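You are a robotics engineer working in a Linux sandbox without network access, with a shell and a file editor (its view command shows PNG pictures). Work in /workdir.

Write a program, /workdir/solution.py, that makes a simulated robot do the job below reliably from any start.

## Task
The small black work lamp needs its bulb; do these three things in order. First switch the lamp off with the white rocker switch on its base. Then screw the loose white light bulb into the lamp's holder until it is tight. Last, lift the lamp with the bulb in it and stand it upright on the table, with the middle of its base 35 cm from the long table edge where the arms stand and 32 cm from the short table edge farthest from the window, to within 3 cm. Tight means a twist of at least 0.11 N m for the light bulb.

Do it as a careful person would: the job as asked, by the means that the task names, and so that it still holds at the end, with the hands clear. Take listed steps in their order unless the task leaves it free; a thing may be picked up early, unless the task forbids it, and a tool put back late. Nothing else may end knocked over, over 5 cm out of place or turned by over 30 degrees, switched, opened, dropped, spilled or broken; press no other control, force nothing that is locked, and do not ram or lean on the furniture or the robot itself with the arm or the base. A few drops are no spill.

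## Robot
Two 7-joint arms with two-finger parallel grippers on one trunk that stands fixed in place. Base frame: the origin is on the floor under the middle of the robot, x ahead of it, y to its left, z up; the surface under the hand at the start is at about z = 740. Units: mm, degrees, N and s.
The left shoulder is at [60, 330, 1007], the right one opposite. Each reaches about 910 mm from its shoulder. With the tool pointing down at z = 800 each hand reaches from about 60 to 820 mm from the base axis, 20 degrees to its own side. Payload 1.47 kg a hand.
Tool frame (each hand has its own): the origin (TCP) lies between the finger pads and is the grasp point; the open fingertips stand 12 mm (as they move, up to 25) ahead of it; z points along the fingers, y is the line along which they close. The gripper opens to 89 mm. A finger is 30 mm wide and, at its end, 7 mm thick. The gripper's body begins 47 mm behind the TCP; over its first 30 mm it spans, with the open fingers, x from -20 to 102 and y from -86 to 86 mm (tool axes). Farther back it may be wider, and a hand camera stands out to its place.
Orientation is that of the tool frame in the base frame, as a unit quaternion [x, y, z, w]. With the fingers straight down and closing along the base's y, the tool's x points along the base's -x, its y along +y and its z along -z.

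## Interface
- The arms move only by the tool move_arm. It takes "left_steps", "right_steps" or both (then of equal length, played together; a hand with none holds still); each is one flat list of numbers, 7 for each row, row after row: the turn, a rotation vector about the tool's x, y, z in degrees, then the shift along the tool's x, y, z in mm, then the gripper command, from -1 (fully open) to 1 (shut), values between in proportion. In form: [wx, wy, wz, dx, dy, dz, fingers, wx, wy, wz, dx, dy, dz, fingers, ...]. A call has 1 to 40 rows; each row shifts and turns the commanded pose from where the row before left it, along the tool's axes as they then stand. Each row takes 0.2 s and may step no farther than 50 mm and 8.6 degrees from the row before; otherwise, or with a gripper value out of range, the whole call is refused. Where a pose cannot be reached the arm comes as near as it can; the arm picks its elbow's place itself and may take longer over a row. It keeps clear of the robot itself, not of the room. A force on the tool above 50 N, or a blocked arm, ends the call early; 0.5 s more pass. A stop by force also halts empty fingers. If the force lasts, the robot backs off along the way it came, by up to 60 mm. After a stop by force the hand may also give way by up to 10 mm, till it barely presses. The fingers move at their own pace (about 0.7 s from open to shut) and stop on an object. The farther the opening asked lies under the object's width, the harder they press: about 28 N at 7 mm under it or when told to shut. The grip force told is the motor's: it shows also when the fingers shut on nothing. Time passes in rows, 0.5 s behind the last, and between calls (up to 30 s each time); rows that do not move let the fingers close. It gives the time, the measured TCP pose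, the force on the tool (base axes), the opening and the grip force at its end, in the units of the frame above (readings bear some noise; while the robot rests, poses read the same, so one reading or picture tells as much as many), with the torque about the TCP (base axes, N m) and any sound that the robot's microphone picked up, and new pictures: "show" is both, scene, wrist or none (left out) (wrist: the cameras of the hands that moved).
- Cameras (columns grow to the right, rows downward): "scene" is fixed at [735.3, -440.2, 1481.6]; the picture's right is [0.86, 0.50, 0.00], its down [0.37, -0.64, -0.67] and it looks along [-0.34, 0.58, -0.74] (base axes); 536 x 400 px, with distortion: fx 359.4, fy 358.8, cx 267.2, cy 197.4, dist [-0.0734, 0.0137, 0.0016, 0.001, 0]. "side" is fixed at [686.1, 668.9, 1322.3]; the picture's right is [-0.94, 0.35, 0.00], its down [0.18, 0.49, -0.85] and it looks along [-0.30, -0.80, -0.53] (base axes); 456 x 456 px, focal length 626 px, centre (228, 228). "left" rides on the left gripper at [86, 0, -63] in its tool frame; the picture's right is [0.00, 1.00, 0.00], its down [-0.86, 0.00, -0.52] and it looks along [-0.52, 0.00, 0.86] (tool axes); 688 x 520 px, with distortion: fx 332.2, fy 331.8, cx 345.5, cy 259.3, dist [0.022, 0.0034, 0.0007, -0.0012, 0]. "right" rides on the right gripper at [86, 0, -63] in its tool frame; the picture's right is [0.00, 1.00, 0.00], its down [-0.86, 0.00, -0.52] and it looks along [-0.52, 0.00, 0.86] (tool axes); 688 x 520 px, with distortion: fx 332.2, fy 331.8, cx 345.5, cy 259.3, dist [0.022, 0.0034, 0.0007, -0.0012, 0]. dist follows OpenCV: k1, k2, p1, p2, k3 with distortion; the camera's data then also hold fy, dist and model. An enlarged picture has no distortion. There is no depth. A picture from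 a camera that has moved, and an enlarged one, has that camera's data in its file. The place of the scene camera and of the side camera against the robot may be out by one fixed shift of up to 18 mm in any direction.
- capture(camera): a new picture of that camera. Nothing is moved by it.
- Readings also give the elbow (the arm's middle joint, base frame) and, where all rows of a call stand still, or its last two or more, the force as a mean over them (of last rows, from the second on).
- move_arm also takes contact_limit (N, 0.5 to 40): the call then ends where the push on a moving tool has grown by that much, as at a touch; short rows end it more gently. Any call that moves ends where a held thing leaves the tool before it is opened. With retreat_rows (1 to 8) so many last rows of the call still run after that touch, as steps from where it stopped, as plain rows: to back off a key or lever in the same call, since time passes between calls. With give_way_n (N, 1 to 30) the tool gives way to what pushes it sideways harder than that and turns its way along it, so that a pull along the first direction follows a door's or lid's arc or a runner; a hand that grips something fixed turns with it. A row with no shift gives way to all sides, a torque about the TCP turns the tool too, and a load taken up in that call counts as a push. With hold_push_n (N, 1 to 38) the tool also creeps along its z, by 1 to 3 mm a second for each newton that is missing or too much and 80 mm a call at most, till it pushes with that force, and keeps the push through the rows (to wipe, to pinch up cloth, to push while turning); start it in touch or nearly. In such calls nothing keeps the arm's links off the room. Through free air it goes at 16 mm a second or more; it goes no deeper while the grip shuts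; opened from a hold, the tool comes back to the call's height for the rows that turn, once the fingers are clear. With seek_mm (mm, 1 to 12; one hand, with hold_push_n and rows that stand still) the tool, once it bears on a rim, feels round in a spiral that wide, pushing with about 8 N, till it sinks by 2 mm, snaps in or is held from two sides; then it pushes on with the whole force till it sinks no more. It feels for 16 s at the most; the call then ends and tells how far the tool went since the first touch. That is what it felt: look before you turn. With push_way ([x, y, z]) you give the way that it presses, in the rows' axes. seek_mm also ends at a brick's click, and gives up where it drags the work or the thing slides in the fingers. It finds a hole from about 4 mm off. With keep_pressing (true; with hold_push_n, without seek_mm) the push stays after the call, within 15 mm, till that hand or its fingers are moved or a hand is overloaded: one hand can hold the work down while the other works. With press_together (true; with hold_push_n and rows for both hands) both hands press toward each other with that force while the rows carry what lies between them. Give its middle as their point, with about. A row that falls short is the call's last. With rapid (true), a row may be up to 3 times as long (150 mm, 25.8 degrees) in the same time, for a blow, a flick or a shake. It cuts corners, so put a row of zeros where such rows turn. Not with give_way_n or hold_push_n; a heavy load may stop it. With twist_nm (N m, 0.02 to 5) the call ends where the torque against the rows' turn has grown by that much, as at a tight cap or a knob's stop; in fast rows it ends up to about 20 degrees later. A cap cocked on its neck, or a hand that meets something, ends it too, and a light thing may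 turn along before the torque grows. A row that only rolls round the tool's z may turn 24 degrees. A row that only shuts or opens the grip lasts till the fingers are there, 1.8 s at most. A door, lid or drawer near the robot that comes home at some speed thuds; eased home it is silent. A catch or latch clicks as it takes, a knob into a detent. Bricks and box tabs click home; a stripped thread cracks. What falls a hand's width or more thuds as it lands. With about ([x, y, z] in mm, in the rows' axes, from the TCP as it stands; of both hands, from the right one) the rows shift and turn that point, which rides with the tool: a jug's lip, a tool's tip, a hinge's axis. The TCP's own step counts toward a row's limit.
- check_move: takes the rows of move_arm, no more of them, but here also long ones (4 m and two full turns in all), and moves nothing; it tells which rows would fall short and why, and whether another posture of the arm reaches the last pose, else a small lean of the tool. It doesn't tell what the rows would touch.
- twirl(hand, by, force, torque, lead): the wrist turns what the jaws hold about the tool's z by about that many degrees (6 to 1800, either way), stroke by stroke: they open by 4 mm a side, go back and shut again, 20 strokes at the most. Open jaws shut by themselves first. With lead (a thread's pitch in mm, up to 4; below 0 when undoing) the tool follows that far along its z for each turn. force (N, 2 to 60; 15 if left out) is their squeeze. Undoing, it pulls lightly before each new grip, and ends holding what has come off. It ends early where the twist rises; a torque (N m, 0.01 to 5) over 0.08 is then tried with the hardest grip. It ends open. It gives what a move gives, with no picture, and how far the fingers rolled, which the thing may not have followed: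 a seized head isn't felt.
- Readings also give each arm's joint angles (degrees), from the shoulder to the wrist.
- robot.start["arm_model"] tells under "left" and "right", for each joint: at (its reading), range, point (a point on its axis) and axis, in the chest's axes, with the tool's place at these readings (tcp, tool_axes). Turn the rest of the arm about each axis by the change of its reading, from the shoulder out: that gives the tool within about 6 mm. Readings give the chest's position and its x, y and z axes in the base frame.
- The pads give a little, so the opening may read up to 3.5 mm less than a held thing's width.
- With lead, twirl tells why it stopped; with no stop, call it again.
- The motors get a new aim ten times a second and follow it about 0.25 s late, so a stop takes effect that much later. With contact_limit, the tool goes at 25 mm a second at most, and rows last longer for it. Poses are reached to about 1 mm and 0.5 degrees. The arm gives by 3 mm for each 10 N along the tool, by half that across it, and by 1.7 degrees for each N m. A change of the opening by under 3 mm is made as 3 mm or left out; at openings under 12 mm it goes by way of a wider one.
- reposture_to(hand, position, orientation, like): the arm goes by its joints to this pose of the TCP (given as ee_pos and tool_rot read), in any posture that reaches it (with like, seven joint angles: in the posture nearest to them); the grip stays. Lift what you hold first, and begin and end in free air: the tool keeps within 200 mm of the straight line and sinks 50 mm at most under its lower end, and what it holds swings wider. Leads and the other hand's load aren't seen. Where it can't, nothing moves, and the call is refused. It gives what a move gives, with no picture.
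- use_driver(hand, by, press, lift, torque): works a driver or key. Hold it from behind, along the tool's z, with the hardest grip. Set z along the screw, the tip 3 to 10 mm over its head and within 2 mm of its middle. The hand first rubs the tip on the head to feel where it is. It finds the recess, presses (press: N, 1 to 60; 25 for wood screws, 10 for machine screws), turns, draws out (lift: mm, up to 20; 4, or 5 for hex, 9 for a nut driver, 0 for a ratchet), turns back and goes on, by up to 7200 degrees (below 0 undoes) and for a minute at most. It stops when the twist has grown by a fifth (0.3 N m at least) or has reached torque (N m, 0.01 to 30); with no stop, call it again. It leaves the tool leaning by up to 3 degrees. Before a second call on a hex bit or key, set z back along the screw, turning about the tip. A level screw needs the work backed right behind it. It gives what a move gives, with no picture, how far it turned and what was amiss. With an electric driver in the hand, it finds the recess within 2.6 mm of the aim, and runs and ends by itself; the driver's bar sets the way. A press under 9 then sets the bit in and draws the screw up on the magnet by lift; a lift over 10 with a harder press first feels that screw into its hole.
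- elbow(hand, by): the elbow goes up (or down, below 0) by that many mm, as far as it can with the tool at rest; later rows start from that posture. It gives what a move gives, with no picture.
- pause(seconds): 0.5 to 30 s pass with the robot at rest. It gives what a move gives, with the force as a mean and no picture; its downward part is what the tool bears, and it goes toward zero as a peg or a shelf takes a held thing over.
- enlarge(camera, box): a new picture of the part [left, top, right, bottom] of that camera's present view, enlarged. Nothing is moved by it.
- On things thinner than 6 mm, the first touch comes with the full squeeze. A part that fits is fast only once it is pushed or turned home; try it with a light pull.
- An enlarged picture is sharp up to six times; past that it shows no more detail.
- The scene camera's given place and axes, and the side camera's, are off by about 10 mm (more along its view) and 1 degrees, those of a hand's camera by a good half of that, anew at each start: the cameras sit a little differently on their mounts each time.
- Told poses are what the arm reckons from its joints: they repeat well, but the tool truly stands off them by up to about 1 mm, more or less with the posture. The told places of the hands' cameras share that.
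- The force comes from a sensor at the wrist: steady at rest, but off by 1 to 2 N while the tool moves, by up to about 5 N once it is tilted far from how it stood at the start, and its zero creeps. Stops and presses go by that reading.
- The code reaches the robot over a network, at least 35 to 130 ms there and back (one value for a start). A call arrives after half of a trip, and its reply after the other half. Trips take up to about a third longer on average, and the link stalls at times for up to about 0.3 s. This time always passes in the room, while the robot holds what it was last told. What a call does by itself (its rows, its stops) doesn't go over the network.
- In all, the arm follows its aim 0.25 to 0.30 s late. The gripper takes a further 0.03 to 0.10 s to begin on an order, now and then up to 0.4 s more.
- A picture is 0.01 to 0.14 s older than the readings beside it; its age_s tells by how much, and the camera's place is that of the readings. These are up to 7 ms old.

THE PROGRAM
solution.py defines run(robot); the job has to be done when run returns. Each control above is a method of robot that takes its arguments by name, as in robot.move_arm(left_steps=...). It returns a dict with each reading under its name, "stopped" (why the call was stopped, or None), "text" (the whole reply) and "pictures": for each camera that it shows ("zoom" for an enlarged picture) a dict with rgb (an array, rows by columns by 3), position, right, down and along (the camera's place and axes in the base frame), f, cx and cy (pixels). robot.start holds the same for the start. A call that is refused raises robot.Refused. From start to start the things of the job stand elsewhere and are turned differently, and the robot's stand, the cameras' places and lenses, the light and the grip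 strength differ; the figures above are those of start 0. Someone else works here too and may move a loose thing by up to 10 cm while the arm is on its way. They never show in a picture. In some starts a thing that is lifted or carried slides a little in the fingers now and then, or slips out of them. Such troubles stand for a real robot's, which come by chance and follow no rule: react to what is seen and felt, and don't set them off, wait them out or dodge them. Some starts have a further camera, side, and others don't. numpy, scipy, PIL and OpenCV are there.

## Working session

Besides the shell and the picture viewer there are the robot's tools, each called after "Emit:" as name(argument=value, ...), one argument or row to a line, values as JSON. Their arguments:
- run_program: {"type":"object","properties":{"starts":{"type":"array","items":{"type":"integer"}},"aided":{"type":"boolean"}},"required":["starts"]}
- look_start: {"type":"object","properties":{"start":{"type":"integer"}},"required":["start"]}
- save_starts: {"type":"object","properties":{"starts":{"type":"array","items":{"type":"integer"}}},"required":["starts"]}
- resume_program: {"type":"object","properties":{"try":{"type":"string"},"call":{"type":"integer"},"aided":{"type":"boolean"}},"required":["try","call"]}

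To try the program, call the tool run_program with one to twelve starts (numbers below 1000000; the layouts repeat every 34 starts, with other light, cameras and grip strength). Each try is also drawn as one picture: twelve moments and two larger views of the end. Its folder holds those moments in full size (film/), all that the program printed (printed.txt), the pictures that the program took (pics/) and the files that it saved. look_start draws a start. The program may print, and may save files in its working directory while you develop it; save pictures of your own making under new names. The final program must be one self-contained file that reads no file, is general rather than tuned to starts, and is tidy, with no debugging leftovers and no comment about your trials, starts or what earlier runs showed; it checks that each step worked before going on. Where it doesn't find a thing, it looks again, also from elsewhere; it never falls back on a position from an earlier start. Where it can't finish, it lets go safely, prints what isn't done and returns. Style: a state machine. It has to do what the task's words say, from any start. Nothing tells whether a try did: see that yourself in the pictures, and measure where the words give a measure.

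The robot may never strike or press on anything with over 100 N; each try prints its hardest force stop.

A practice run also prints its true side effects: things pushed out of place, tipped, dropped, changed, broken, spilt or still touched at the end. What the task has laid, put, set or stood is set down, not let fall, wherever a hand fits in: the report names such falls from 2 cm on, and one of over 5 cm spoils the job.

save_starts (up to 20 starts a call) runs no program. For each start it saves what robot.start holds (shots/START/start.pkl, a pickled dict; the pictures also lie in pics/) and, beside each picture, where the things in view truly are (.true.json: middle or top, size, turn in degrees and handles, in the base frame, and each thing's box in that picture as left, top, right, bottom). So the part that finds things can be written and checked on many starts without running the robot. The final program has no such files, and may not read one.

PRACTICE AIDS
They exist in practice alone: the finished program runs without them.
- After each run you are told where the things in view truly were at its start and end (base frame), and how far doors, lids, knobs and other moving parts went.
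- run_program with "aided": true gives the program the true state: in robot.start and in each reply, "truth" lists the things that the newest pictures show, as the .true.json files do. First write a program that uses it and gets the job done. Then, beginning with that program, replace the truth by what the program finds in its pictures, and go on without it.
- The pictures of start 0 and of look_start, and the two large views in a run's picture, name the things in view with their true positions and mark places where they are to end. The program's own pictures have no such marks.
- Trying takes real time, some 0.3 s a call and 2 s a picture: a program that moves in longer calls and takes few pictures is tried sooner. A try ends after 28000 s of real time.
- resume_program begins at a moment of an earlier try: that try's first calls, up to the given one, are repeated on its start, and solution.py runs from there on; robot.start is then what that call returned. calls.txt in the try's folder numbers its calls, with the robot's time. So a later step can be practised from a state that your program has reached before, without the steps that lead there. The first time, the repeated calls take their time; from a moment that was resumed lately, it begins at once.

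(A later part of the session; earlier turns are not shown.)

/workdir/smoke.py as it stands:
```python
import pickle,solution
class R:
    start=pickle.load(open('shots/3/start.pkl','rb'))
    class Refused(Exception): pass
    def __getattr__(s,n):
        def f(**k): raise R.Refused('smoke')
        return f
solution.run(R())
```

Emit:
run_program(
  starts=[1023,1101,1202,2009,2108,9003,4005,6006],
  aided=true,
)

```text
start 1023: the program ran to its end; ended at 484 s after 227 calls; force stops 0; side effects: none; picture: runs/025_start1023/film.png
truly, at the start (base frame, mm): lamp switch middle [577.0, 79.0, 758.0], turned to 10.0 degrees (shut -10.0, open 10.0); work lamp middle [599.0, 89.0, 790.0], turned -70.0 degrees; table corner top [630.0, -70.0, 740.0], turned -90.0 degrees; light bulb middle [600.0, -50.0, 792.0], turned -90.0 degrees; memory stick middle [627.0, -140.0, 744.0], turned -10.0 degrees; lamp plug middle [630.0, 234.0, 806.0], turned 0.0 degrees; memory stick middle [635.0, -171.0, 744.0], turned -1.0 degrees; memory stick middle [627.0, -201.0, 744.0], turned 8.0 degrees; lamp cord middle [557.0, 195.0, 746.0]; fan speed button middle [817.0, -64.0, 1073.0], slid to -0.0 (shut 0.0, open 2.0); reset button middle [822.0, -87.0, 1074.0], slid to -0.0 (shut 0.0, open 2.0); power button middle [821.0, -33.0, 1073.0], slid to -0.0 (shut 0.0, open 2.0); tester switch middle [662.0, -355.0, 771.0], turned to -10.0 degrees (shut -10.0, open 10.0); speed dial middle [664.0, -404.0, 777.0], turned to 0.0 degrees (shut 0.0, open 270.0); fan tester middle [675.0, -402.0, 758.0], turned -90.0 degrees
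truly, at the end (base frame, mm): lamp switch middle [607.0, -39.0, 758.0], turned to -10.0 degrees (shut -10.0, open 10.0); work lamp middle [631.0, -36.0, 790.0], turned -87.0 degrees; table corner top [630.0, -70.0, 740.0], turned -90.0 degrees; front spare board slot left latch middle [583.0, -610.0, 796.0], turned to 35.0 degrees (shut 0.0, open 35.0); rear spare board slot left latch middle [597.0, -615.0, 797.0], turned to 0.0 degrees (shut 0.0, open 35.0); speed dial middle [664.0, -404.0, 777.0], turned to 0.0 degrees (shut 0.0, open 270.0); processor middle [600.0, -515.0, 746.0], turned -82.0 degrees; chip tray middle [600.0, -515.0, 743.0], turned -82.0 degrees; tester switch middle [662.0, -355.0, 771.0], turned to -10.0 degrees (shut -10.0, open 10.0); block battery middle [675.0, -452.0, 753.0], turned -90.0 degrees; lamp plug middle [630.0, 234.0, 806.0], turned 0.0 degrees; fan tester middle [675.0, -402.0, 758.0], turned -90.0 degrees; memory module middle [597.0, -685.0, 804.0], turned -90.0 degrees; coin cell clip middle [663.0, -631.0, 793.0], turned to 0.0 degrees (shut 0.0, open 35.0); coin cell middle [675.0, -631.0, 790.0], turned -90.0 degrees; socket plate middle [650.0, -685.0, 792.0], turned to -0.0 degrees (shut 0.0, open 110.0)
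truly, parts that move: lamp switch turns from -10 (shut) to 10 (open) degrees: 10 at the start, -10 to 10 on the way, -10 at the end; fan speed button slides from 0 (shut) to 2 (open) mm: -0 at the start, -0 to -0 on the way, -0 at the end; reset button slides from 0 (shut) to 2 (open) mm: -0 at the start, -0 to -0 on the way, -0 at the end; power button slides from 0 (shut) to 2 (open) mm: -0 at the start, -0 to -0 on the way, -0 at the end; tester switch turns from -10 (shut) to 10 (open) degrees: -10 at the start, -10 to -10 on the way, -10 at the end; speed dial turns from 0 (shut) to 270 (open) degrees: 0 at the start, 0 to 0 on the way, 0 at the end; bit case lid turns from 0 (shut) to 150 (open) degrees: -0 at the start, -0 to -0 on the way, -0 at the end; case fan rotor turns from 0 (shut) to 360 (open) degrees: -0 at the start, -0 to -0 on the way, -0 at the end
pick_bulb: the right hand did not get there (injected: the held thing left the tool)
The job is done.

start 1101: the program ran to its end; ended at 772 s after 424 calls; force stops 0; side effects: none; picture: runs/025_start1101/film.png
truly, at the start (base frame, mm): lamp switch middle [726.0, -30.0, 758.0], turned to 10.0 degrees (shut -10.0, open 10.0); work lamp middle [702.0, -24.0, 790.0], turned 71.0 degrees; table corner top [630.0, -120.0, 740.0], turned -90.0 degrees; light bulb middle [600.0, -100.0, 792.0], turned -90.0 degrees; lamp plug middle [630.0, 184.0, 806.0], turned 0.0 degrees; memory stick middle [627.0, -190.0, 744.0], turned -10.0 degrees
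truly, at the end (base frame, mm): lamp switch middle [604.0, -88.0, 758.0], turned to -10.0 degrees (shut -10.0, open 10.0); work lamp middle [629.0, -84.0, 790.0], turned -84.0 degrees; table corner top [630.0, -120.0, 740.0], turned -90.0 degrees; speed dial middle [664.0, -454.0, 777.0], turned to 0.0 degrees (shut 0.0, open 270.0); tester switch middle [662.0, -405.0, 771.0], turned to -10.0 degrees (shut -10.0, open 10.0); processor middle [600.0, -565.0, 746.0], turned -82.0 degrees; front spare board slot left latch middle [583.0, -660.0, 796.0], turned to 35.0 degrees (shut 0.0, open 35.0); chip tray middle [600.0, -565.0, 743.0], turned -82.0 degrees; fan tester middle [675.0, -452.0, 758.0], turned -90.0 degrees; rear spare board slot left latch middle [597.0, -665.0, 797.0], turned to 0.0 degrees (shut 0.0, open 35.0); block battery middle [675.0, -502.0, 753.0], turned -90.0 degrees; memory stick middle [627.0, -251.0, 744.0], turned 8.0 degrees; lamp plug middle [630.0, 184.0, 806.0], turned 0.0 degrees; memory module middle [597.0, -735.0, 804.0], turned -90.0 degrees; memory stick middle [635.0, -221.0, 744.0], turned -1.0 degrees; light bulb middle [629.0, -84.0, 868.0], turned -149.0 degrees
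truly, parts that move: lamp switch turns from -10 (shut) to 10 (open) degrees: 10 at the start, -10 to 10 on the way, -10 at the end; bit case lid turns from 0 (shut) to 150 (open) degrees: -0 at the start, -0 to -0 on the way, -0 at the end; power button slides from 0 (shut) to 2 (open) mm: -0 at the start, -0 to -0 on the way, -0 at the end; fan speed button slides from 0 (shut) to 2 (open) mm: -0 at the start, -0 to -0 on the way, -0 at the end; reset button slides from 0 (shut) to 2 (open) mm: -0 at the start, -0 to -0 on the way, -0 at the end; tester switch turns from -10 (shut) to 10 (open) degrees: -10 at the start, -10 to -10 on the way, -10 at the end; front radiator rotor turns from 0 (shut) to 360 (open) degrees: -0 at the start, -0 to -0 on the way, -0 at the end; front computer slot right latch turns from 0 (shut) to 35 (open) degrees: 0 at the start, 0 to 0 on the way, 0 at the end
pick_bulb: the right hand did not get there (injected: the held thing left the tool)
The job is done.

start 1202: the program ran to its end; ended at 645 s after 366 calls; force stops 0; side effects: none; picture: runs/025_start1202/film.png
truly, at the start (base frame, mm): lamp switch middle [604.0, 27.0, 758.0], turned to 10.0 degrees (shut -10.0, open 10.0); work lamp middle [628.0, 30.0, 790.0], turned -89.0 degrees; table corner top [580.0, -70.0, 740.0], turned -90.0 degrees; light bulb middle [550.0, -50.0, 792.0], turned -90.0 degrees; memory stick middle [577.0, -201.0, 744.0], turned 8.0 degrees; memory stick middle [577.0, -140.0, 744.0], turned -10.0 degrees; memory stick middle [585.0, -171.0, 744.0], turned -1.0 degrees; reset button middle [772.0, -87.0, 1074.0], slid to -0.0 (shut 0.0, open 2.0); fan speed button middle [767.0, -64.0, 1073.0], slid to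 -0.0 (shut 0.0, open 2.0); power button middle [771.0, -33.0, 1073.0], slid to -0.0 (shut 0.0, open 2.0); tester switch middle [612.0, -355.0, 771.0], turned to -10.0 degrees (shut -10.0, open 10.0); lamp plug middle [580.0, 234.0, 806.0], turned 0.0 degrees; speed dial middle [614.0, -404.0, 777.0], turned to 0.0 degrees (shut 0.0, open 270.0); fan tester middle [625.0, -402.0, 758.0], turned -90.0 degrees; lamp cord middle [544.0, 152.0, 746.0]; block battery middle [625.0, -452.0, 753.0], turned -90.0 degrees
truly, at the end (base frame, mm): lamp switch middle [555.0, -34.0, 758.0], turned to -10.0 degrees (shut -10.0, open 10.0); work lamp middle [580.0, -35.0, 790.0], turned -96.0 degrees; table corner top [580.0, -70.0, 740.0], turned -90.0 degrees; speed dial middle [614.0, -404.0, 777.0], turned to 0.0 degrees (shut 0.0, open 270.0); front spare board slot left latch middle [533.0, -610.0, 796.0], turned to 35.0 degrees (shut 0.0, open 35.0); rear spare board slot left latch middle [547.0, -615.0, 797.0], turned to 0.0 degrees (shut 0.0, open 35.0); processor middle [550.0, -515.0, 746.0], turned -82.0 degrees; tester switch middle [612.0, -355.0, 771.0], turned to -10.0 degrees (shut -10.0, open 10.0); chip tray middle [550.0, -515.0, 743.0], turned -82.0 degrees; block battery middle [625.0, -452.0, 753.0], turned -90.0 degrees; fan tester middle [625.0, -402.0, 758.0], turned -90.0 degrees; lamp plug middle [580.0, 234.0, 806.0], turned 0.0 degrees; coin cell clip middle [613.0, -631.0, 793.0], turned to 0.0 degrees (shut 0.0, open 35.0); memory module middle [547.0, -685.0, 804.0], turned -90.0 degrees; coin cell middle [625.0, -631.0, 790.0], turned -90.0 degrees; socket plate middle [600.0, -685.0, 792.0], turned to -0.0 degrees (shut 0.0, open 110.0)
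truly, parts that move: lamp switch turns from -10 (shut) to 10 (open) degrees: 10 at the start, -10 to 10 on the way, -10 at the end; reset button slides from 0 (shut) to 2 (open) mm: -0 at the start, -0 to -0 on the way, -0 at the end; fan speed button slides from 0 (shut) to 2 (open) mm: -0 at the start, -0 to -0 on the way, -0 at the end; power button slides from 0 (shut) to 2 (open) mm: -0 at the start, -0 to -0 on the way, -0 at the end; tester switch turns from -10 (shut) to 10 (open) degrees: -10 at the start, -10 to -10 on the way, -10 at the end; speed dial turns from 0 (shut) to 270 (open) degrees: 0 at the start, 0 to 0 on the way, 0 at the end; bit case lid turns from 0 (shut) to 150 (open) degrees: -0 at the start, -0 to -0 on the way, -0 at the end; front computer slot right latch turns from 0 (shut) to 35 (open) degrees: 0 at the start, 0 to 0 on the way, 0 at the end
pick_bulb: the right hand did not get there (injected: the held thing left the tool)
The job is done.

start 2009: the program ran to its end; ended at 1061 s after 457 calls; force stops 0; side effects: bulb tipped; picture: runs/025_start2009/film.png
truly, at the start (base frame, mm): lamp switch middle [577.0, 79.0, 758.0], turned to 10.0 degrees (shut -10.0, open 10.0); work lamp middle [599.0, 89.0, 790.0], turned -70.0 degrees; table corner top [630.0, -70.0, 740.0], turned -90.0 degrees; light bulb middle [600.0, -50.0, 792.0], turned -90.0 degrees; memory stick middle [627.0, -140.0, 744.0], turned -10.0 degrees; memory stick middle [627.0, -201.0, 744.0], turned 8.0 degrees; memory stick middle [635.0, -171.0, 744.0], turned -1.0 degrees; fan speed button middle [817.0, -64.0, 1073.0], slid to -0.0 (shut 0.0, open 2.0); reset button middle [822.0, -87.0, 1074.0], slid to -0.0 (shut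 0.0, open 2.0); power button middle [821.0, -33.0, 1073.0], slid to -0.0 (shut 0.0, open 2.0); tester switch middle [662.0, -355.0, 771.0], turned to -10.0 degrees (shut -10.0, open 10.0); lamp plug middle [630.0, 234.0, 806.0], turned 0.0 degrees; lamp cord middle [557.0, 195.0, 746.0]; speed dial middle [664.0, -404.0, 777.0], turned to 0.0 degrees (shut 0.0, open 270.0)
truly, at the end (base frame, mm): lamp switch middle [576.0, 79.0, 758.0], turned to -10.0 degrees (shut -10.0, open 10.0); work lamp middle [599.0, 89.0, 790.0], turned -70.0 degrees; table corner top [630.0, -70.0, 740.0], turned -90.0 degrees; front spare board slot left latch middle [583.0, -610.0, 796.0], turned to 35.0 degrees (shut 0.0, open 35.0); rear spare board slot left latch middle [597.0, -615.0, 797.0], turned to 0.0 degrees (shut 0.0, open 35.0); light bulb middle [598.0, -316.0, 762.0], turned -36.0 degrees; speed dial middle [664.0, -404.0, 777.0], turned to 0.0 degrees (shut 0.0, open 270.0); processor middle [600.0, -515.0, 746.0], turned -82.0 degrees; chip tray middle [600.0, -515.0, 743.0], turned -82.0 degrees; tester switch middle [662.0, -355.0, 771.0], turned to -10.0 degrees (shut -10.0, open 10.0); lamp plug middle [630.0, 234.0, 806.0], turned 0.0 degrees; block battery middle [675.0, -452.0, 753.0], turned -90.0 degrees; fan tester middle [675.0, -402.0, 758.0], turned -90.0 degrees; memory module middle [597.0, -685.0, 804.0], turned -90.0 degrees; coin cell clip middle [663.0, -631.0, 793.0], turned to 0.0 degrees (shut 0.0, open 35.0); coin cell middle [675.0, -631.0, 790.0], turned -90.0 degrees
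truly, parts that move: lamp switch turns from -10 (shut) to 10 (open) degrees: 10 at the start, -10 to 10 on the way, -10 at the end; fan speed button slides from 0 (shut) to 2 (open) mm: -0 at the start, -0 to -0 on the way, -0 at the end; reset button slides from 0 (shut) to 2 (open) mm: -0 at the start, -0 to -0 on the way, -0 at the end; power button slides from 0 (shut) to 2 (open) mm: -0 at the start, -0 to -0 on the way, -0 at the end; tester switch turns from -10 (shut) to 10 (open) degrees: -10 at the start, -10 to -10 on the way, -10 at the end; speed dial turns from 0 (shut) to 270 (open) degrees: 0 at the start, 0 to 0 on the way, 0 at the end; bit case lid turns from 0 (shut) to 150 (open) degrees: -0 at the start, -0 to -0 on the way, -0 at the end; socket plate turns from 0 (shut) to 110 (open) degrees: -0 at the start, -0 to -0 on the way, -0 at the end
insert_bulb: the right hand did not get there (injected: the held thing left the tool)
recover: the right hand did not get there (out of reach)
pick_bulb: no clear way was found
pick_bulb: no clear way was found
pick_bulb: no clear way was found
pick_bulb: no clear way was found
pick_bulb: no clear way was found
pick_bulb: no clear way was found
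pick_bulb: no clear way was found
pick_bulb: no clear way was found
pick_bulb: no clear way was found
pick_bulb: no clear way was found
Not done: screwing the bulb in, standing the lamp at its place.

start 2108: the program ran to its end; ended at 1126 s after 473 calls; force stops 0; side effects: bulb tipped; picture: runs/025_start2108/film.png
truly, at the start (base frame, mm): lamp switch middle [586.0, 141.0, 758.0], turned to 10.0 degrees (shut -10.0, open 10.0); work lamp middle [564.0, 130.0, 790.0], turned 112.0 degrees; table corner top [580.0, -70.0, 740.0], turned -90.0 degrees; lamp plug middle [580.0, 234.0, 806.0], turned 0.0 degrees; lamp cord middle [570.0, 170.0, 749.0]; light bulb middle [550.0, -50.0, 792.0], turned -90.0 degrees; fan speed button middle [767.0, -64.0, 1073.0], slid to -0.0 (shut 0.0, open 2.0); reset button middle [772.0, -87.0, 1074.0], slid to -0.0 (shut 0.0, open 2.0); bit case lid middle [699.0, 236.0, 759.0], turned to -0.0 degrees (shut 0.0, open 150.0); power button middle [771.0, -33.0, 1073.0], slid to -0.0 (shut 0.0, open 2.0); bit case middle [698.0, 236.0, 748.0], turned -50.0 degrees; memory stick middle [577.0, -140.0, 744.0], turned -10.0 degrees; memory stick middle [585.0, -171.0, 744.0], turned -1.0 degrees; memory stick middle [577.0, -201.0, 744.0], turned 8.0 degrees
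truly, at the end (base frame, mm): lamp switch middle [586.0, 141.0, 758.0], turned to -10.0 degrees (shut -10.0, open 10.0); work lamp middle [563.0, 130.0, 790.0], turned 111.0 degrees; table corner top [580.0, -70.0, 740.0], turned -90.0 degrees; speed dial middle [614.0, -404.0, 777.0], turned to 0.0 degrees (shut 0.0, open 270.0); front spare board slot left latch middle [533.0, -610.0, 796.0], turned to 35.0 degrees (shut 0.0, open 35.0); rear spare board slot left latch middle [547.0, -615.0, 797.0], turned to 0.0 degrees (shut 0.0, open 35.0); processor middle [550.0, -515.0, 746.0], turned -82.0 degrees; tester switch middle [612.0, -355.0, 771.0], turned to -10.0 degrees (shut -10.0, open 10.0); chip tray middle [550.0, -515.0, 743.0], turned -82.0 degrees; block battery middle [625.0, -452.0, 753.0], turned -90.0 degrees; fan tester middle [625.0, -402.0, 758.0], turned -90.0 degrees; lamp plug middle [580.0, 234.0, 806.0], turned 0.0 degrees; coin cell clip middle [613.0, -631.0, 793.0], turned to 0.0 degrees (shut 0.0, open 35.0); memory module middle [547.0, -685.0, 804.0], turned -90.0 degrees; coin cell middle [625.0, -631.0, 790.0], turned -90.0 degrees; socket plate middle [600.0, -685.0, 792.0], turned to -0.0 degrees (shut 0.0, open 110.0)
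truly, parts that move: lamp switch turns from -10 (shut) to 10 (open) degrees: 10 at the start, -10 to 10 on the way, -10 at the end; fan speed button slides from 0 (shut) to 2 (open) mm: -0 at the start, -0 to -0 on the way, -0 at the end; reset button slides from 0 (shut) to 2 (open) mm: -0 at the start, -0 to -0 on the way, -0 at the end; bit case lid turns from 0 (shut) to 150 (open) degrees: -0 at the start, -0 to -0 on the way, -0 at the end; power button slides from 0 (shut) to 2 (open) mm: -0 at the start, -0 to -0 on the way, -0 at the end; tester switch turns from -10 (shut) to 10 (open) degrees: -10 at the start, -10 to -10 on the way, -10 at the end; speed dial turns from 0 (shut) to 270 (open) degrees: 0 at the start, 0 to 0 on the way, 0 at the end; front computer slot left latch turns from 0 (shut) to 35 (open) degrees: 0 at the start, 0 to 0 on the way, 0 at the end
insert_bulb: the right hand did not get there (injected: the held thing left the tool)
pick_bulb: no clear way was found
pick_bulb: no clear way was found
pick_bulb: no clear way was found
pick_bulb: no clear way was found
pick_bulb: no clear way was found
pick_bulb: no clear way was found
pick_bulb: no clear way was found
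pick_bulb: no clear way was found
pick_bulb: no clear way was found
pick_bulb: no clear way was found
pick_bulb: no clear way was found
Not done: screwing the bulb in, standing the lamp at its place.

start 9003: the program ran to its end; ended at 1157 s after 487 calls; force stops 0; side effects: bulb tipped; picture: runs/025_start9003/film.png
truly, at the start (base frame, mm): lamp switch middle [539.0, 155.0, 758.0], turned to 10.0 degrees (shut -10.0, open 10.0); work lamp middle [544.0, 131.0, 790.0], turned -173.0 degrees; table corner top [530.0, -70.0, 740.0], turned -90.0 degrees; light bulb middle [500.0, -50.0, 792.0], turned -90.0 degrees; fan speed button middle [717.0, -64.0, 1073.0], slid to -0.0 (shut 0.0, open 2.0); reset button middle [722.0, -87.0, 1074.0], slid to -0.0 (shut 0.0, open 2.0); power button middle [721.0, -33.0, 1073.0], slid to -0.0 (shut 0.0, open 2.0); lamp plug middle [530.0, 234.0, 806.0], turned 0.0 degrees; memory stick middle [527.0, -140.0, 744.0], turned -10.0 degrees; memory stick middle [535.0, -171.0, 744.0], turned -1.0 degrees; memory stick middle [527.0, -201.0, 744.0], turned 8.0 degrees; lamp cord middle [520.0, 181.0, 746.0]; tester switch middle [562.0, -355.0, 771.0], turned to -10.0 degrees (shut -10.0, open 10.0); bit case lid middle [649.0, 236.0, 759.0], turned to -0.0 degrees (shut 0.0, open 150.0); front radiator rotor middle [834.0, -141.0, 941.0], turned to -0.0 degrees (shut 0.0, open 360.0); speed dial middle [564.0, -404.0, 777.0], turned to 0.0 degrees (shut 0.0, open 270.0)
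truly, at the end (base frame, mm): lamp switch middle [539.0, 155.0, 758.0], turned to -10.0 degrees (shut -10.0, open 10.0); work lamp middle [544.0, 131.0, 790.0], turned -173.0 degrees; table corner top [530.0, -70.0, 740.0], turned -90.0 degrees; speed dial middle [564.0, -404.0, 777.0], turned to 0.0 degrees (shut 0.0, open 270.0); tester switch middle [562.0, -355.0, 771.0], turned to -10.0 degrees (shut -10.0, open 10.0); front spare board slot left latch middle [483.0, -610.0, 796.0], turned to 35.0 degrees (shut 0.0, open 35.0); rear spare board slot left latch middle [497.0, -615.0, 797.0], turned to 0.0 degrees (shut 0.0, open 35.0); processor middle [500.0, -515.0, 746.0], turned -82.0 degrees; block battery middle [575.0, -452.0, 753.0], turned -90.0 degrees; chip tray middle [500.0, -515.0, 743.0], turned -82.0 degrees; fan tester middle [575.0, -402.0, 758.0], turned -90.0 degrees; lamp plug middle [530.0, 234.0, 806.0], turned 0.0 degrees; coin cell clip middle [563.0, -631.0, 793.0], turned to 0.0 degrees (shut 0.0, open 35.0); coin cell middle [575.0, -631.0, 790.0], turned -90.0 degrees; memory module middle [497.0, -685.0, 804.0], turned -90.0 degrees; socket plate middle [550.0, -685.0, 792.0], turned to -0.0 degrees (shut 0.0, open 110.0)
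truly, parts that move: lamp switch turns from -10 (shut) to 10 (open) degrees: 10 at the start, -10 to 10 on the way, -10 at the end; fan speed button slides from 0 (shut) to 2 (open) mm: -0 at the start, -0 to -0 on the way, -0 at the end; reset button slides from 0 (shut) to 2 (open) mm: -0 at the start, -0 to -0 on the way, -0 at the end; power button slides from 0 (shut) to 2 (open) mm: -0 at the start, -0 to -0 on the way, -0 at the end; tester switch turns from -10 (shut) to 10 (open) degrees: -10 at the start, -10 to -10 on the way, -10 at the end; bit case lid turns from 0 (shut) to 150 (open) degrees: -0 at the start, -0 to -0 on the way, -0 at the end; front radiator rotor turns from 0 (shut) to 360 (open) degrees: -0 at the start, -0 to -0 on the way, -0 at the end; speed dial turns from 0 (shut) to 270 (open) degrees: 0 at the start, 0 to 0 on the way, 0 at the end
pick_bulb: the right hand did not get there (injected: the held thing left the tool)
find_bulb: the bulb is not where it was expected
find_bulb: the bulb is not where it was expected
find_bulb: the bulb is not where it was expected
find_bulb: the bulb is not where it was expected
find_bulb: the bulb is not where it was expected
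find_bulb: the bulb is not where it was expected
find_bulb: the bulb is not where it was expected
find_bulb: the bulb is not where it was expected
find_bulb: the bulb is not where it was expected
find_bulb: the bulb is not where it was expected
find_bulb: the bulb is not where it was expected
Not done: screwing the bulb in, standing the lamp at its place.

start 4005: the program ran to its end; ended at 506 s after 274 calls; force stops 0; side effects: none; picture: runs/025_start4005/film.png
truly, at the start (base frame, mm): lamp switch middle [539.0, 155.0, 758.0], turned to 10.0 degrees (shut -10.0, open 10.0); work lamp middle [544.0, 131.0, 790.0], turned -173.0 degrees; table corner top [530.0, -70.0, 740.0], turned -90.0 degrees; fan speed button middle [717.0, -64.0, 1073.0], slid to -0.0 (shut 0.0, open 2.0); light bulb middle [500.0, -50.0, 792.0], turned -90.0 degrees; reset button middle [722.0, -87.0, 1074.0], slid to -0.0 (shut 0.0, open 2.0); power button middle [721.0, -33.0, 1073.0], slid to -0.0 (shut 0.0, open 2.0); lamp plug middle [530.0, 234.0, 806.0], turned 0.0 degrees; memory stick middle [527.0, -140.0, 744.0], turned -10.0 degrees; lamp cord middle [520.0, 181.0, 746.0]; memory stick middle [535.0, -171.0, 744.0], turned -1.0 degrees; memory stick middle [527.0, -201.0, 744.0], turned 8.0 degrees
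truly, at the end (base frame, mm): lamp switch middle [512.0, -22.0, 758.0], turned to -10.0 degrees (shut -10.0, open 10.0); work lamp middle [530.0, -39.0, 790.0], turned -138.0 degrees; table corner top [530.0, -70.0, 740.0], turned -90.0 degrees; speed dial middle [564.0, -404.0, 777.0], turned to 0.0 degrees (shut 0.0, open 270.0); tester switch middle [562.0, -355.0, 771.0], turned to -10.0 degrees (shut -10.0, open 10.0); front spare board slot left latch middle [483.0, -610.0, 796.0], turned to 35.0 degrees (shut 0.0, open 35.0); rear spare board slot left latch middle [497.0, -615.0, 797.0], turned to 0.0 degrees (shut 0.0, open 35.0); processor middle [500.0, -515.0, 746.0], turned -82.0 degrees; block battery middle [575.0, -452.0, 753.0], turned -90.0 degrees; fan tester middle [575.0, -402.0, 758.0], turned -90.0 degrees; chip tray middle [500.0, -515.0, 743.0], turned -82.0 degrees; lamp plug middle [530.0, 234.0, 806.0], turned 0.0 degrees; coin cell clip middle [563.0, -631.0, 793.0], turned to 0.0 degrees (shut 0.0, open 35.0); coin cell middle [575.0, -631.0, 790.0], turned -90.0 degrees; memory module middle [497.0, -685.0, 804.0], turned -90.0 degrees; socket plate middle [550.0, -685.0, 792.0], turned to -0.0 degrees (shut 0.0, open 110.0)
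truly, parts that move: lamp switch turns from -10 (shut) to 10 (open) degrees: 10 at the start, -10 to 10 on the way, -10 at the end; fan speed button slides from 0 (shut) to 2 (open) mm: -0 at the start, -0 to -0 on the way, -0 at the end; reset button slides from 0 (shut) to 2 (open) mm: -0 at the start, -0 to -0 on the way, -0 at the end; power button slides from 0 (shut) to 2 (open) mm: -0 at the start, -0 to -0 on the way, -0 at the end; tester switch turns from -10 (shut) to 10 (open) degrees: -10 at the start, -10 to -10 on the way, -10 at the end; bit case lid turns from 0 (shut) to 150 (open) degrees: -0 at the start, -0 to -0 on the way, -0 at the end; speed dial turns from 0 (shut) to 270 (open) degrees: 0 at the start, 0 to 0 on the way, 0 at the end; socket plate turns from 0 (shut) to 110 (open) degrees: -0 at the start, -0 to -0 on the way, -0 at the end
insert_bulb: the holder is not where it was expected
The job is done.

start 6006: the program ran to its end; ended at 461 s after 271 calls; force stops 0; side effects: none; picture: runs/025_start6006/film.png
truly, at the start (base frame, mm): lamp switch middle [627.0, 24.0, 758.0], turned to 10.0 degrees (shut -10.0, open 10.0); work lamp middle [638.0, 2.0, 790.0], turned -159.0 degrees; table corner top [580.0, -120.0, 740.0], turned -90.0 degrees; lamp plug middle [580.0, 184.0, 806.0], turned 0.0 degrees; lamp cord middle [596.0, 94.0, 746.0]; light bulb middle [550.0, -100.0, 792.0], turned -90.0 degrees; power button middle [771.0, -83.0, 1073.0], slid to -0.0 (shut 0.0, open 2.0); bit case lid middle [698.0, 186.0, 759.0], turned to -0.0 degrees (shut 0.0, open 150.0); fan speed button middle [767.0, -113.0, 1073.0], slid to -0.0 (shut 0.0, open 2.0); bit case middle [698.0, 186.0, 748.0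], turned -50.0 degrees; reset button middle [772.0, -137.0, 1074.0], slid to -0.0 (shut 0.0, open 2.0); memory stick middle [577.0, -190.0, 744.0], turned -10.0 degrees; memory stick middle [585.0, -220.0, 744.0], turned -1.0 degrees; memory stick middle [577.0, -251.0, 744.0], turned 8.0 degrees
truly, at the end (base frame, mm): lamp switch middle [561.0, -69.0, 758.0], turned to -10.0 degrees (shut -10.0, open 10.0); work lamp middle [580.0, -86.0, 790.0], turned -136.0 degrees; table corner top [580.0, -120.0, 740.0], turned -90.0 degrees; memory stick middle [577.0, -251.0, 744.0], turned 8.0 degrees; lamp plug middle [580.0, 184.0, 806.0], turned 0.0 degrees; coin cell middle [625.0, -681.0, 790.0], turned -90.0 degrees; memory module middle [547.0, -735.0, 804.0], turned -90.0 degrees; memory stick middle [585.0, -220.0, 744.0], turned -1.0 degrees; light bulb middle [580.0, -86.0, 868.0], turned -67.0 degrees; memory stick middle [577.0, -190.0, 744.0], turned -10.0 degrees; socket plate middle [600.0, -735.0, 792.0], turned to -0.0 degrees (shut 0.0, open 110.0); front radiator screw middle [828.0, -232.0, 989.0], turned to 720.0 degrees (shut 720.0, open 0.0); spare mainboard middle [605.0, -735.0, 803.0], turned -90.0 degrees; reset button middle [772.0, -137.0, 1074.0], slid to -0.0 (shut 0.0, open 2.0); lever catch middle [579.0, -773.0, 795.0], slid to 0.0 (shut 0.0, open 8.0); mainboard box middle [605.0, -735.0, 762.0], turned -90.0 degrees
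truly, parts that move: lamp switch turns from -10 (shut) to 10 (open) degrees: 10 at the start, -10 to 10 on the way, -10 at the end; power button slides from 0 (shut) to 2 (open) mm: -0 at the start, -0 to -0 on the way, -0 at the end; bit case lid turns from 0 (shut) to 150 (open) degrees: -0 at the start, -0 to -0 on the way, -0 at the end; fan speed button slides from 0 (shut) to 2 (open) mm: -0 at the start, -0 to -0 on the way, -0 at the end; reset button slides from 0 (shut) to 2 (open) mm: -0 at the start, -0 to -0 on the way, -0 at the end; front radiator screw turns from 720 (shut) to 0 (open) degrees: 720 at the start, 720 to 720 on the way, 720 at the end; tester switch turns from -10 (shut) to 10 (open) degrees: -10 at the start, -10 to -10 on the way, -10 at the end; front radiator rotor turns from 0 (shut) to 360 (open) degrees: -0 at the start, -0 to -0 on the way, -0 at the end
carry_lamp: the lamp was held back on its way
The job is done.
```

```bash
cd /workdir && ls && wc -l src/*.py && cat build.sh && python dg.py 025
```

```text
S.py
build.sh
c1.py
c2.py
c3.py
dg.py
e1.py
e2.py
ed.py
exp1.py
exp2.py
exp3.py
exp4.py
exp5.py
exp6.py
fe.py
g.py
harness.py
hb.py
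kin.py
lg.py
lib0.py
log.txt
montage.py
p2.py
pics
pk.py
pl.py
pr.py
rf.py
rk.py
runs
shots
show.py
smoke.py
solution.py
src
src_018
src_024
start0
t1.py
t10.py
t11.py
t12.py
t2.py
t20.py
t21.py
t22.py
t3.py
t4.py
t5.py
t6.py
t7.py
t8.py
t9.py
truth.py
u1.py
u2.py
v
vf.py
viz.py
  111 src/a_base.py
   68 src/b_view.py
   45 src/c_find.py
  234 src/d_fit.py
   85 src/e_rocker.py
   78 src/f_room.py
  204 src/g_arm.py
  155 src/h_plan.py
  148 src/i_sight.py
   95 src/j_options.py
  325 src/k_job.py
 1548 total
#!/bin/bash
cd /workdir; cat src/*.py > S.py
if [ "$1" = final ]; then cp S.py solution.py; else
ST=$(python - <<'P'
import re
s=open('/workdir/src/k_job.py').read(); s=s[s.index('# ---- states'):]
print([n for n in re.findall(r'def (\w+)\(self\):',s) if n!='next_step'])
P
)
(cat S.py; echo "_STATES=$ST"; cat harness.py) > solution.py; fi
python -c "import solution"
python smoke.py | tail -1; rm -f pics.pkl fits.pkl heights.npy; python -m pyflakes S.py 2>/dev/null | head
025 1023(L3) str6/723 rel719.0 H154.0 walk2/-3.0 tilt0 unw -42 -43 car4 rock -0.87 0.29 1.50 0.27 0.31 like .87 .35 .95 .78 low finB0.39 lifL0.64 F10
      !! INJECT slip
      !! pick_bulb: the right hand did not get there (injected: the held thing left the tool)
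      !! awkward left [18 42 19 69 -24 88 -32]
025 1101(L13) str18/719 rel714.0 H154.2 walk1/-3.0 tilt1 unw -182 -183 car8 rock -0.97 0.26 0.61 0.33 0.44 0.30 like .84 .20 .95 .84 low finB0.37 insL0.68 F9
      !! INJECT slip
      !! pick_bulb: the right hand did not get there (injected: the held thing left the tool)
025 1202(L12) str18/724 rel717.0 H153.6 walk4/-7.0 tilt1 unw -22 -25 car3 rock -1.26 0.21 1.01 0.26 0.23 like .81 .21 .95 .82 low finB0.4 insL0.79 F10
      !! INJECT slip
      !! pick_bulb: the right hand did not get there (injected: the held thing left the tool)
025 2009(L3) str0/ relNone H[] walkNone/None tilt0 unw -42 -42 -42 -42 -42 -42 -42 -42 -42 -42 -42 car0 rock -0.72 0.29 1.43 1.39 1.46 1.41 1.48 1.45 1.49 1.37 1.41 1.34 like .84 .38 .94 .80 low finB0.36 stuL0.87 F5
      !! INJECT slip
      !! insert_bulb: the right hand did not get there (injected: the held thing left the tool)
      !! no way out right
      !! recover: the right hand did not get there (out of reach)
      !! pick_bulb: no clear way was found
      !! pick_bulb: no clear way was found
      !! pick_bulb: no clear way was found
      !! pick_bulb: no clear way was found
      !! pick_bulb: no clear way was found
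      !! pick_bulb: no clear way was found
      !! pick_bulb: no clear way was found
      !! pick_bulb: no clear way was found
      !! pick_bulb: no clear way was found
      !! pick_bulb: no clear way was found
      !! Not done: screwing the bulb in, standing the lamp at its place.
025 2108(L0) str0/ relNone H[] walkNone/None tilt0 unw 137 136 136 139 136 139 136 139 139 136 139 136 car0 rock -0.60 0.35 0.48 0.49 0.51 0.46 0.49 0.45 0.48 0.45 0.49 0.51 0.48 like .86 .37 .96 .78 low finB0.34 cheL0.81 F3
      !! INJECT slip
      !! insert_bulb: the right hand did not get there (injected: the held thing left the tool)
      !! pick_bulb: no clear way was found
      !! pick_bulb: no clear way was found
      !! pick_bulb: no clear way was found
      !! pick_bulb: no clear way was found
      !! pick_bulb: no clear way was found
      !! pick_bulb: no clear way was found
      !! pick_bulb: no clear way was found
      !! pick_bulb: no clear way was found
      !! pick_bulb: no clear way was found
      !! pick_bulb: no clear way was found
      !! pick_bulb: no clear way was found
      !! Not done: screwing the bulb in, standing the lamp at its place.
025 4005(L27) str12/731 rel719.0 H153.7 walk5/-11.0 tilt0 unw 60 60 car5 rock -0.81 0.34 0.46 0.31 0.28 like .86 .23 .99 .79 low insL0.18 insB0.27 F9
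      !! INJECT slide
      !! insert_bulb: the holder is not where it was expected
      !! home right
025 6006(L22) str12/714 rel720.0 H153.8 walk1/3.0 tilt1 unw 46 car4 rock -1.38 0.38 0.32 0.35 0.27 like .92 .35 .97 .88 low carL0.48 griB0.72 F10
      !! INJECT slip
      !! carry_lamp: the lamp was held back on its way
025 9003(L27) str0/ relNone H[] walkNone/None tilt0 unw 62 62 61 62 61 61 62 62 61 62 60 62 car0 rock -0.77 0.33 0.78 0.81 0.81 0.83 0.87 0.81 0.82 0.84 0.80 0.85 0.83 like .88 .25 .99 .76 low finB0.22 stuL0.86 F4
      !! INJECT slip
      !! pick_bulb: the right hand did not get there (injected: the held thing left the tool)
      !! find_bulb: the bulb is not where it was expected
      !! find_bulb: the bulb is not where it was expected
      !! find_bulb: the bulb is not where it was expected
      !! home right
      !! find_bulb: the bulb is not where it was expected
      !! find_bulb: the bulb is not where it was expected
      !! find_bulb: the bulb is not where it was expected
      !! home right
      !! find_bulb: the bulb is not where it was expected
      !! find_bulb: the bulb is not where it was expected
      !! find_bulb: the bulb is not where it was expected
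      !! home right
      !! find_bulb: the bulb is not where it was expected
      !! find_bulb: the bulb is not where it was expected
      !! Not done: screwing the bulb in, standing the lamp at its place.
```

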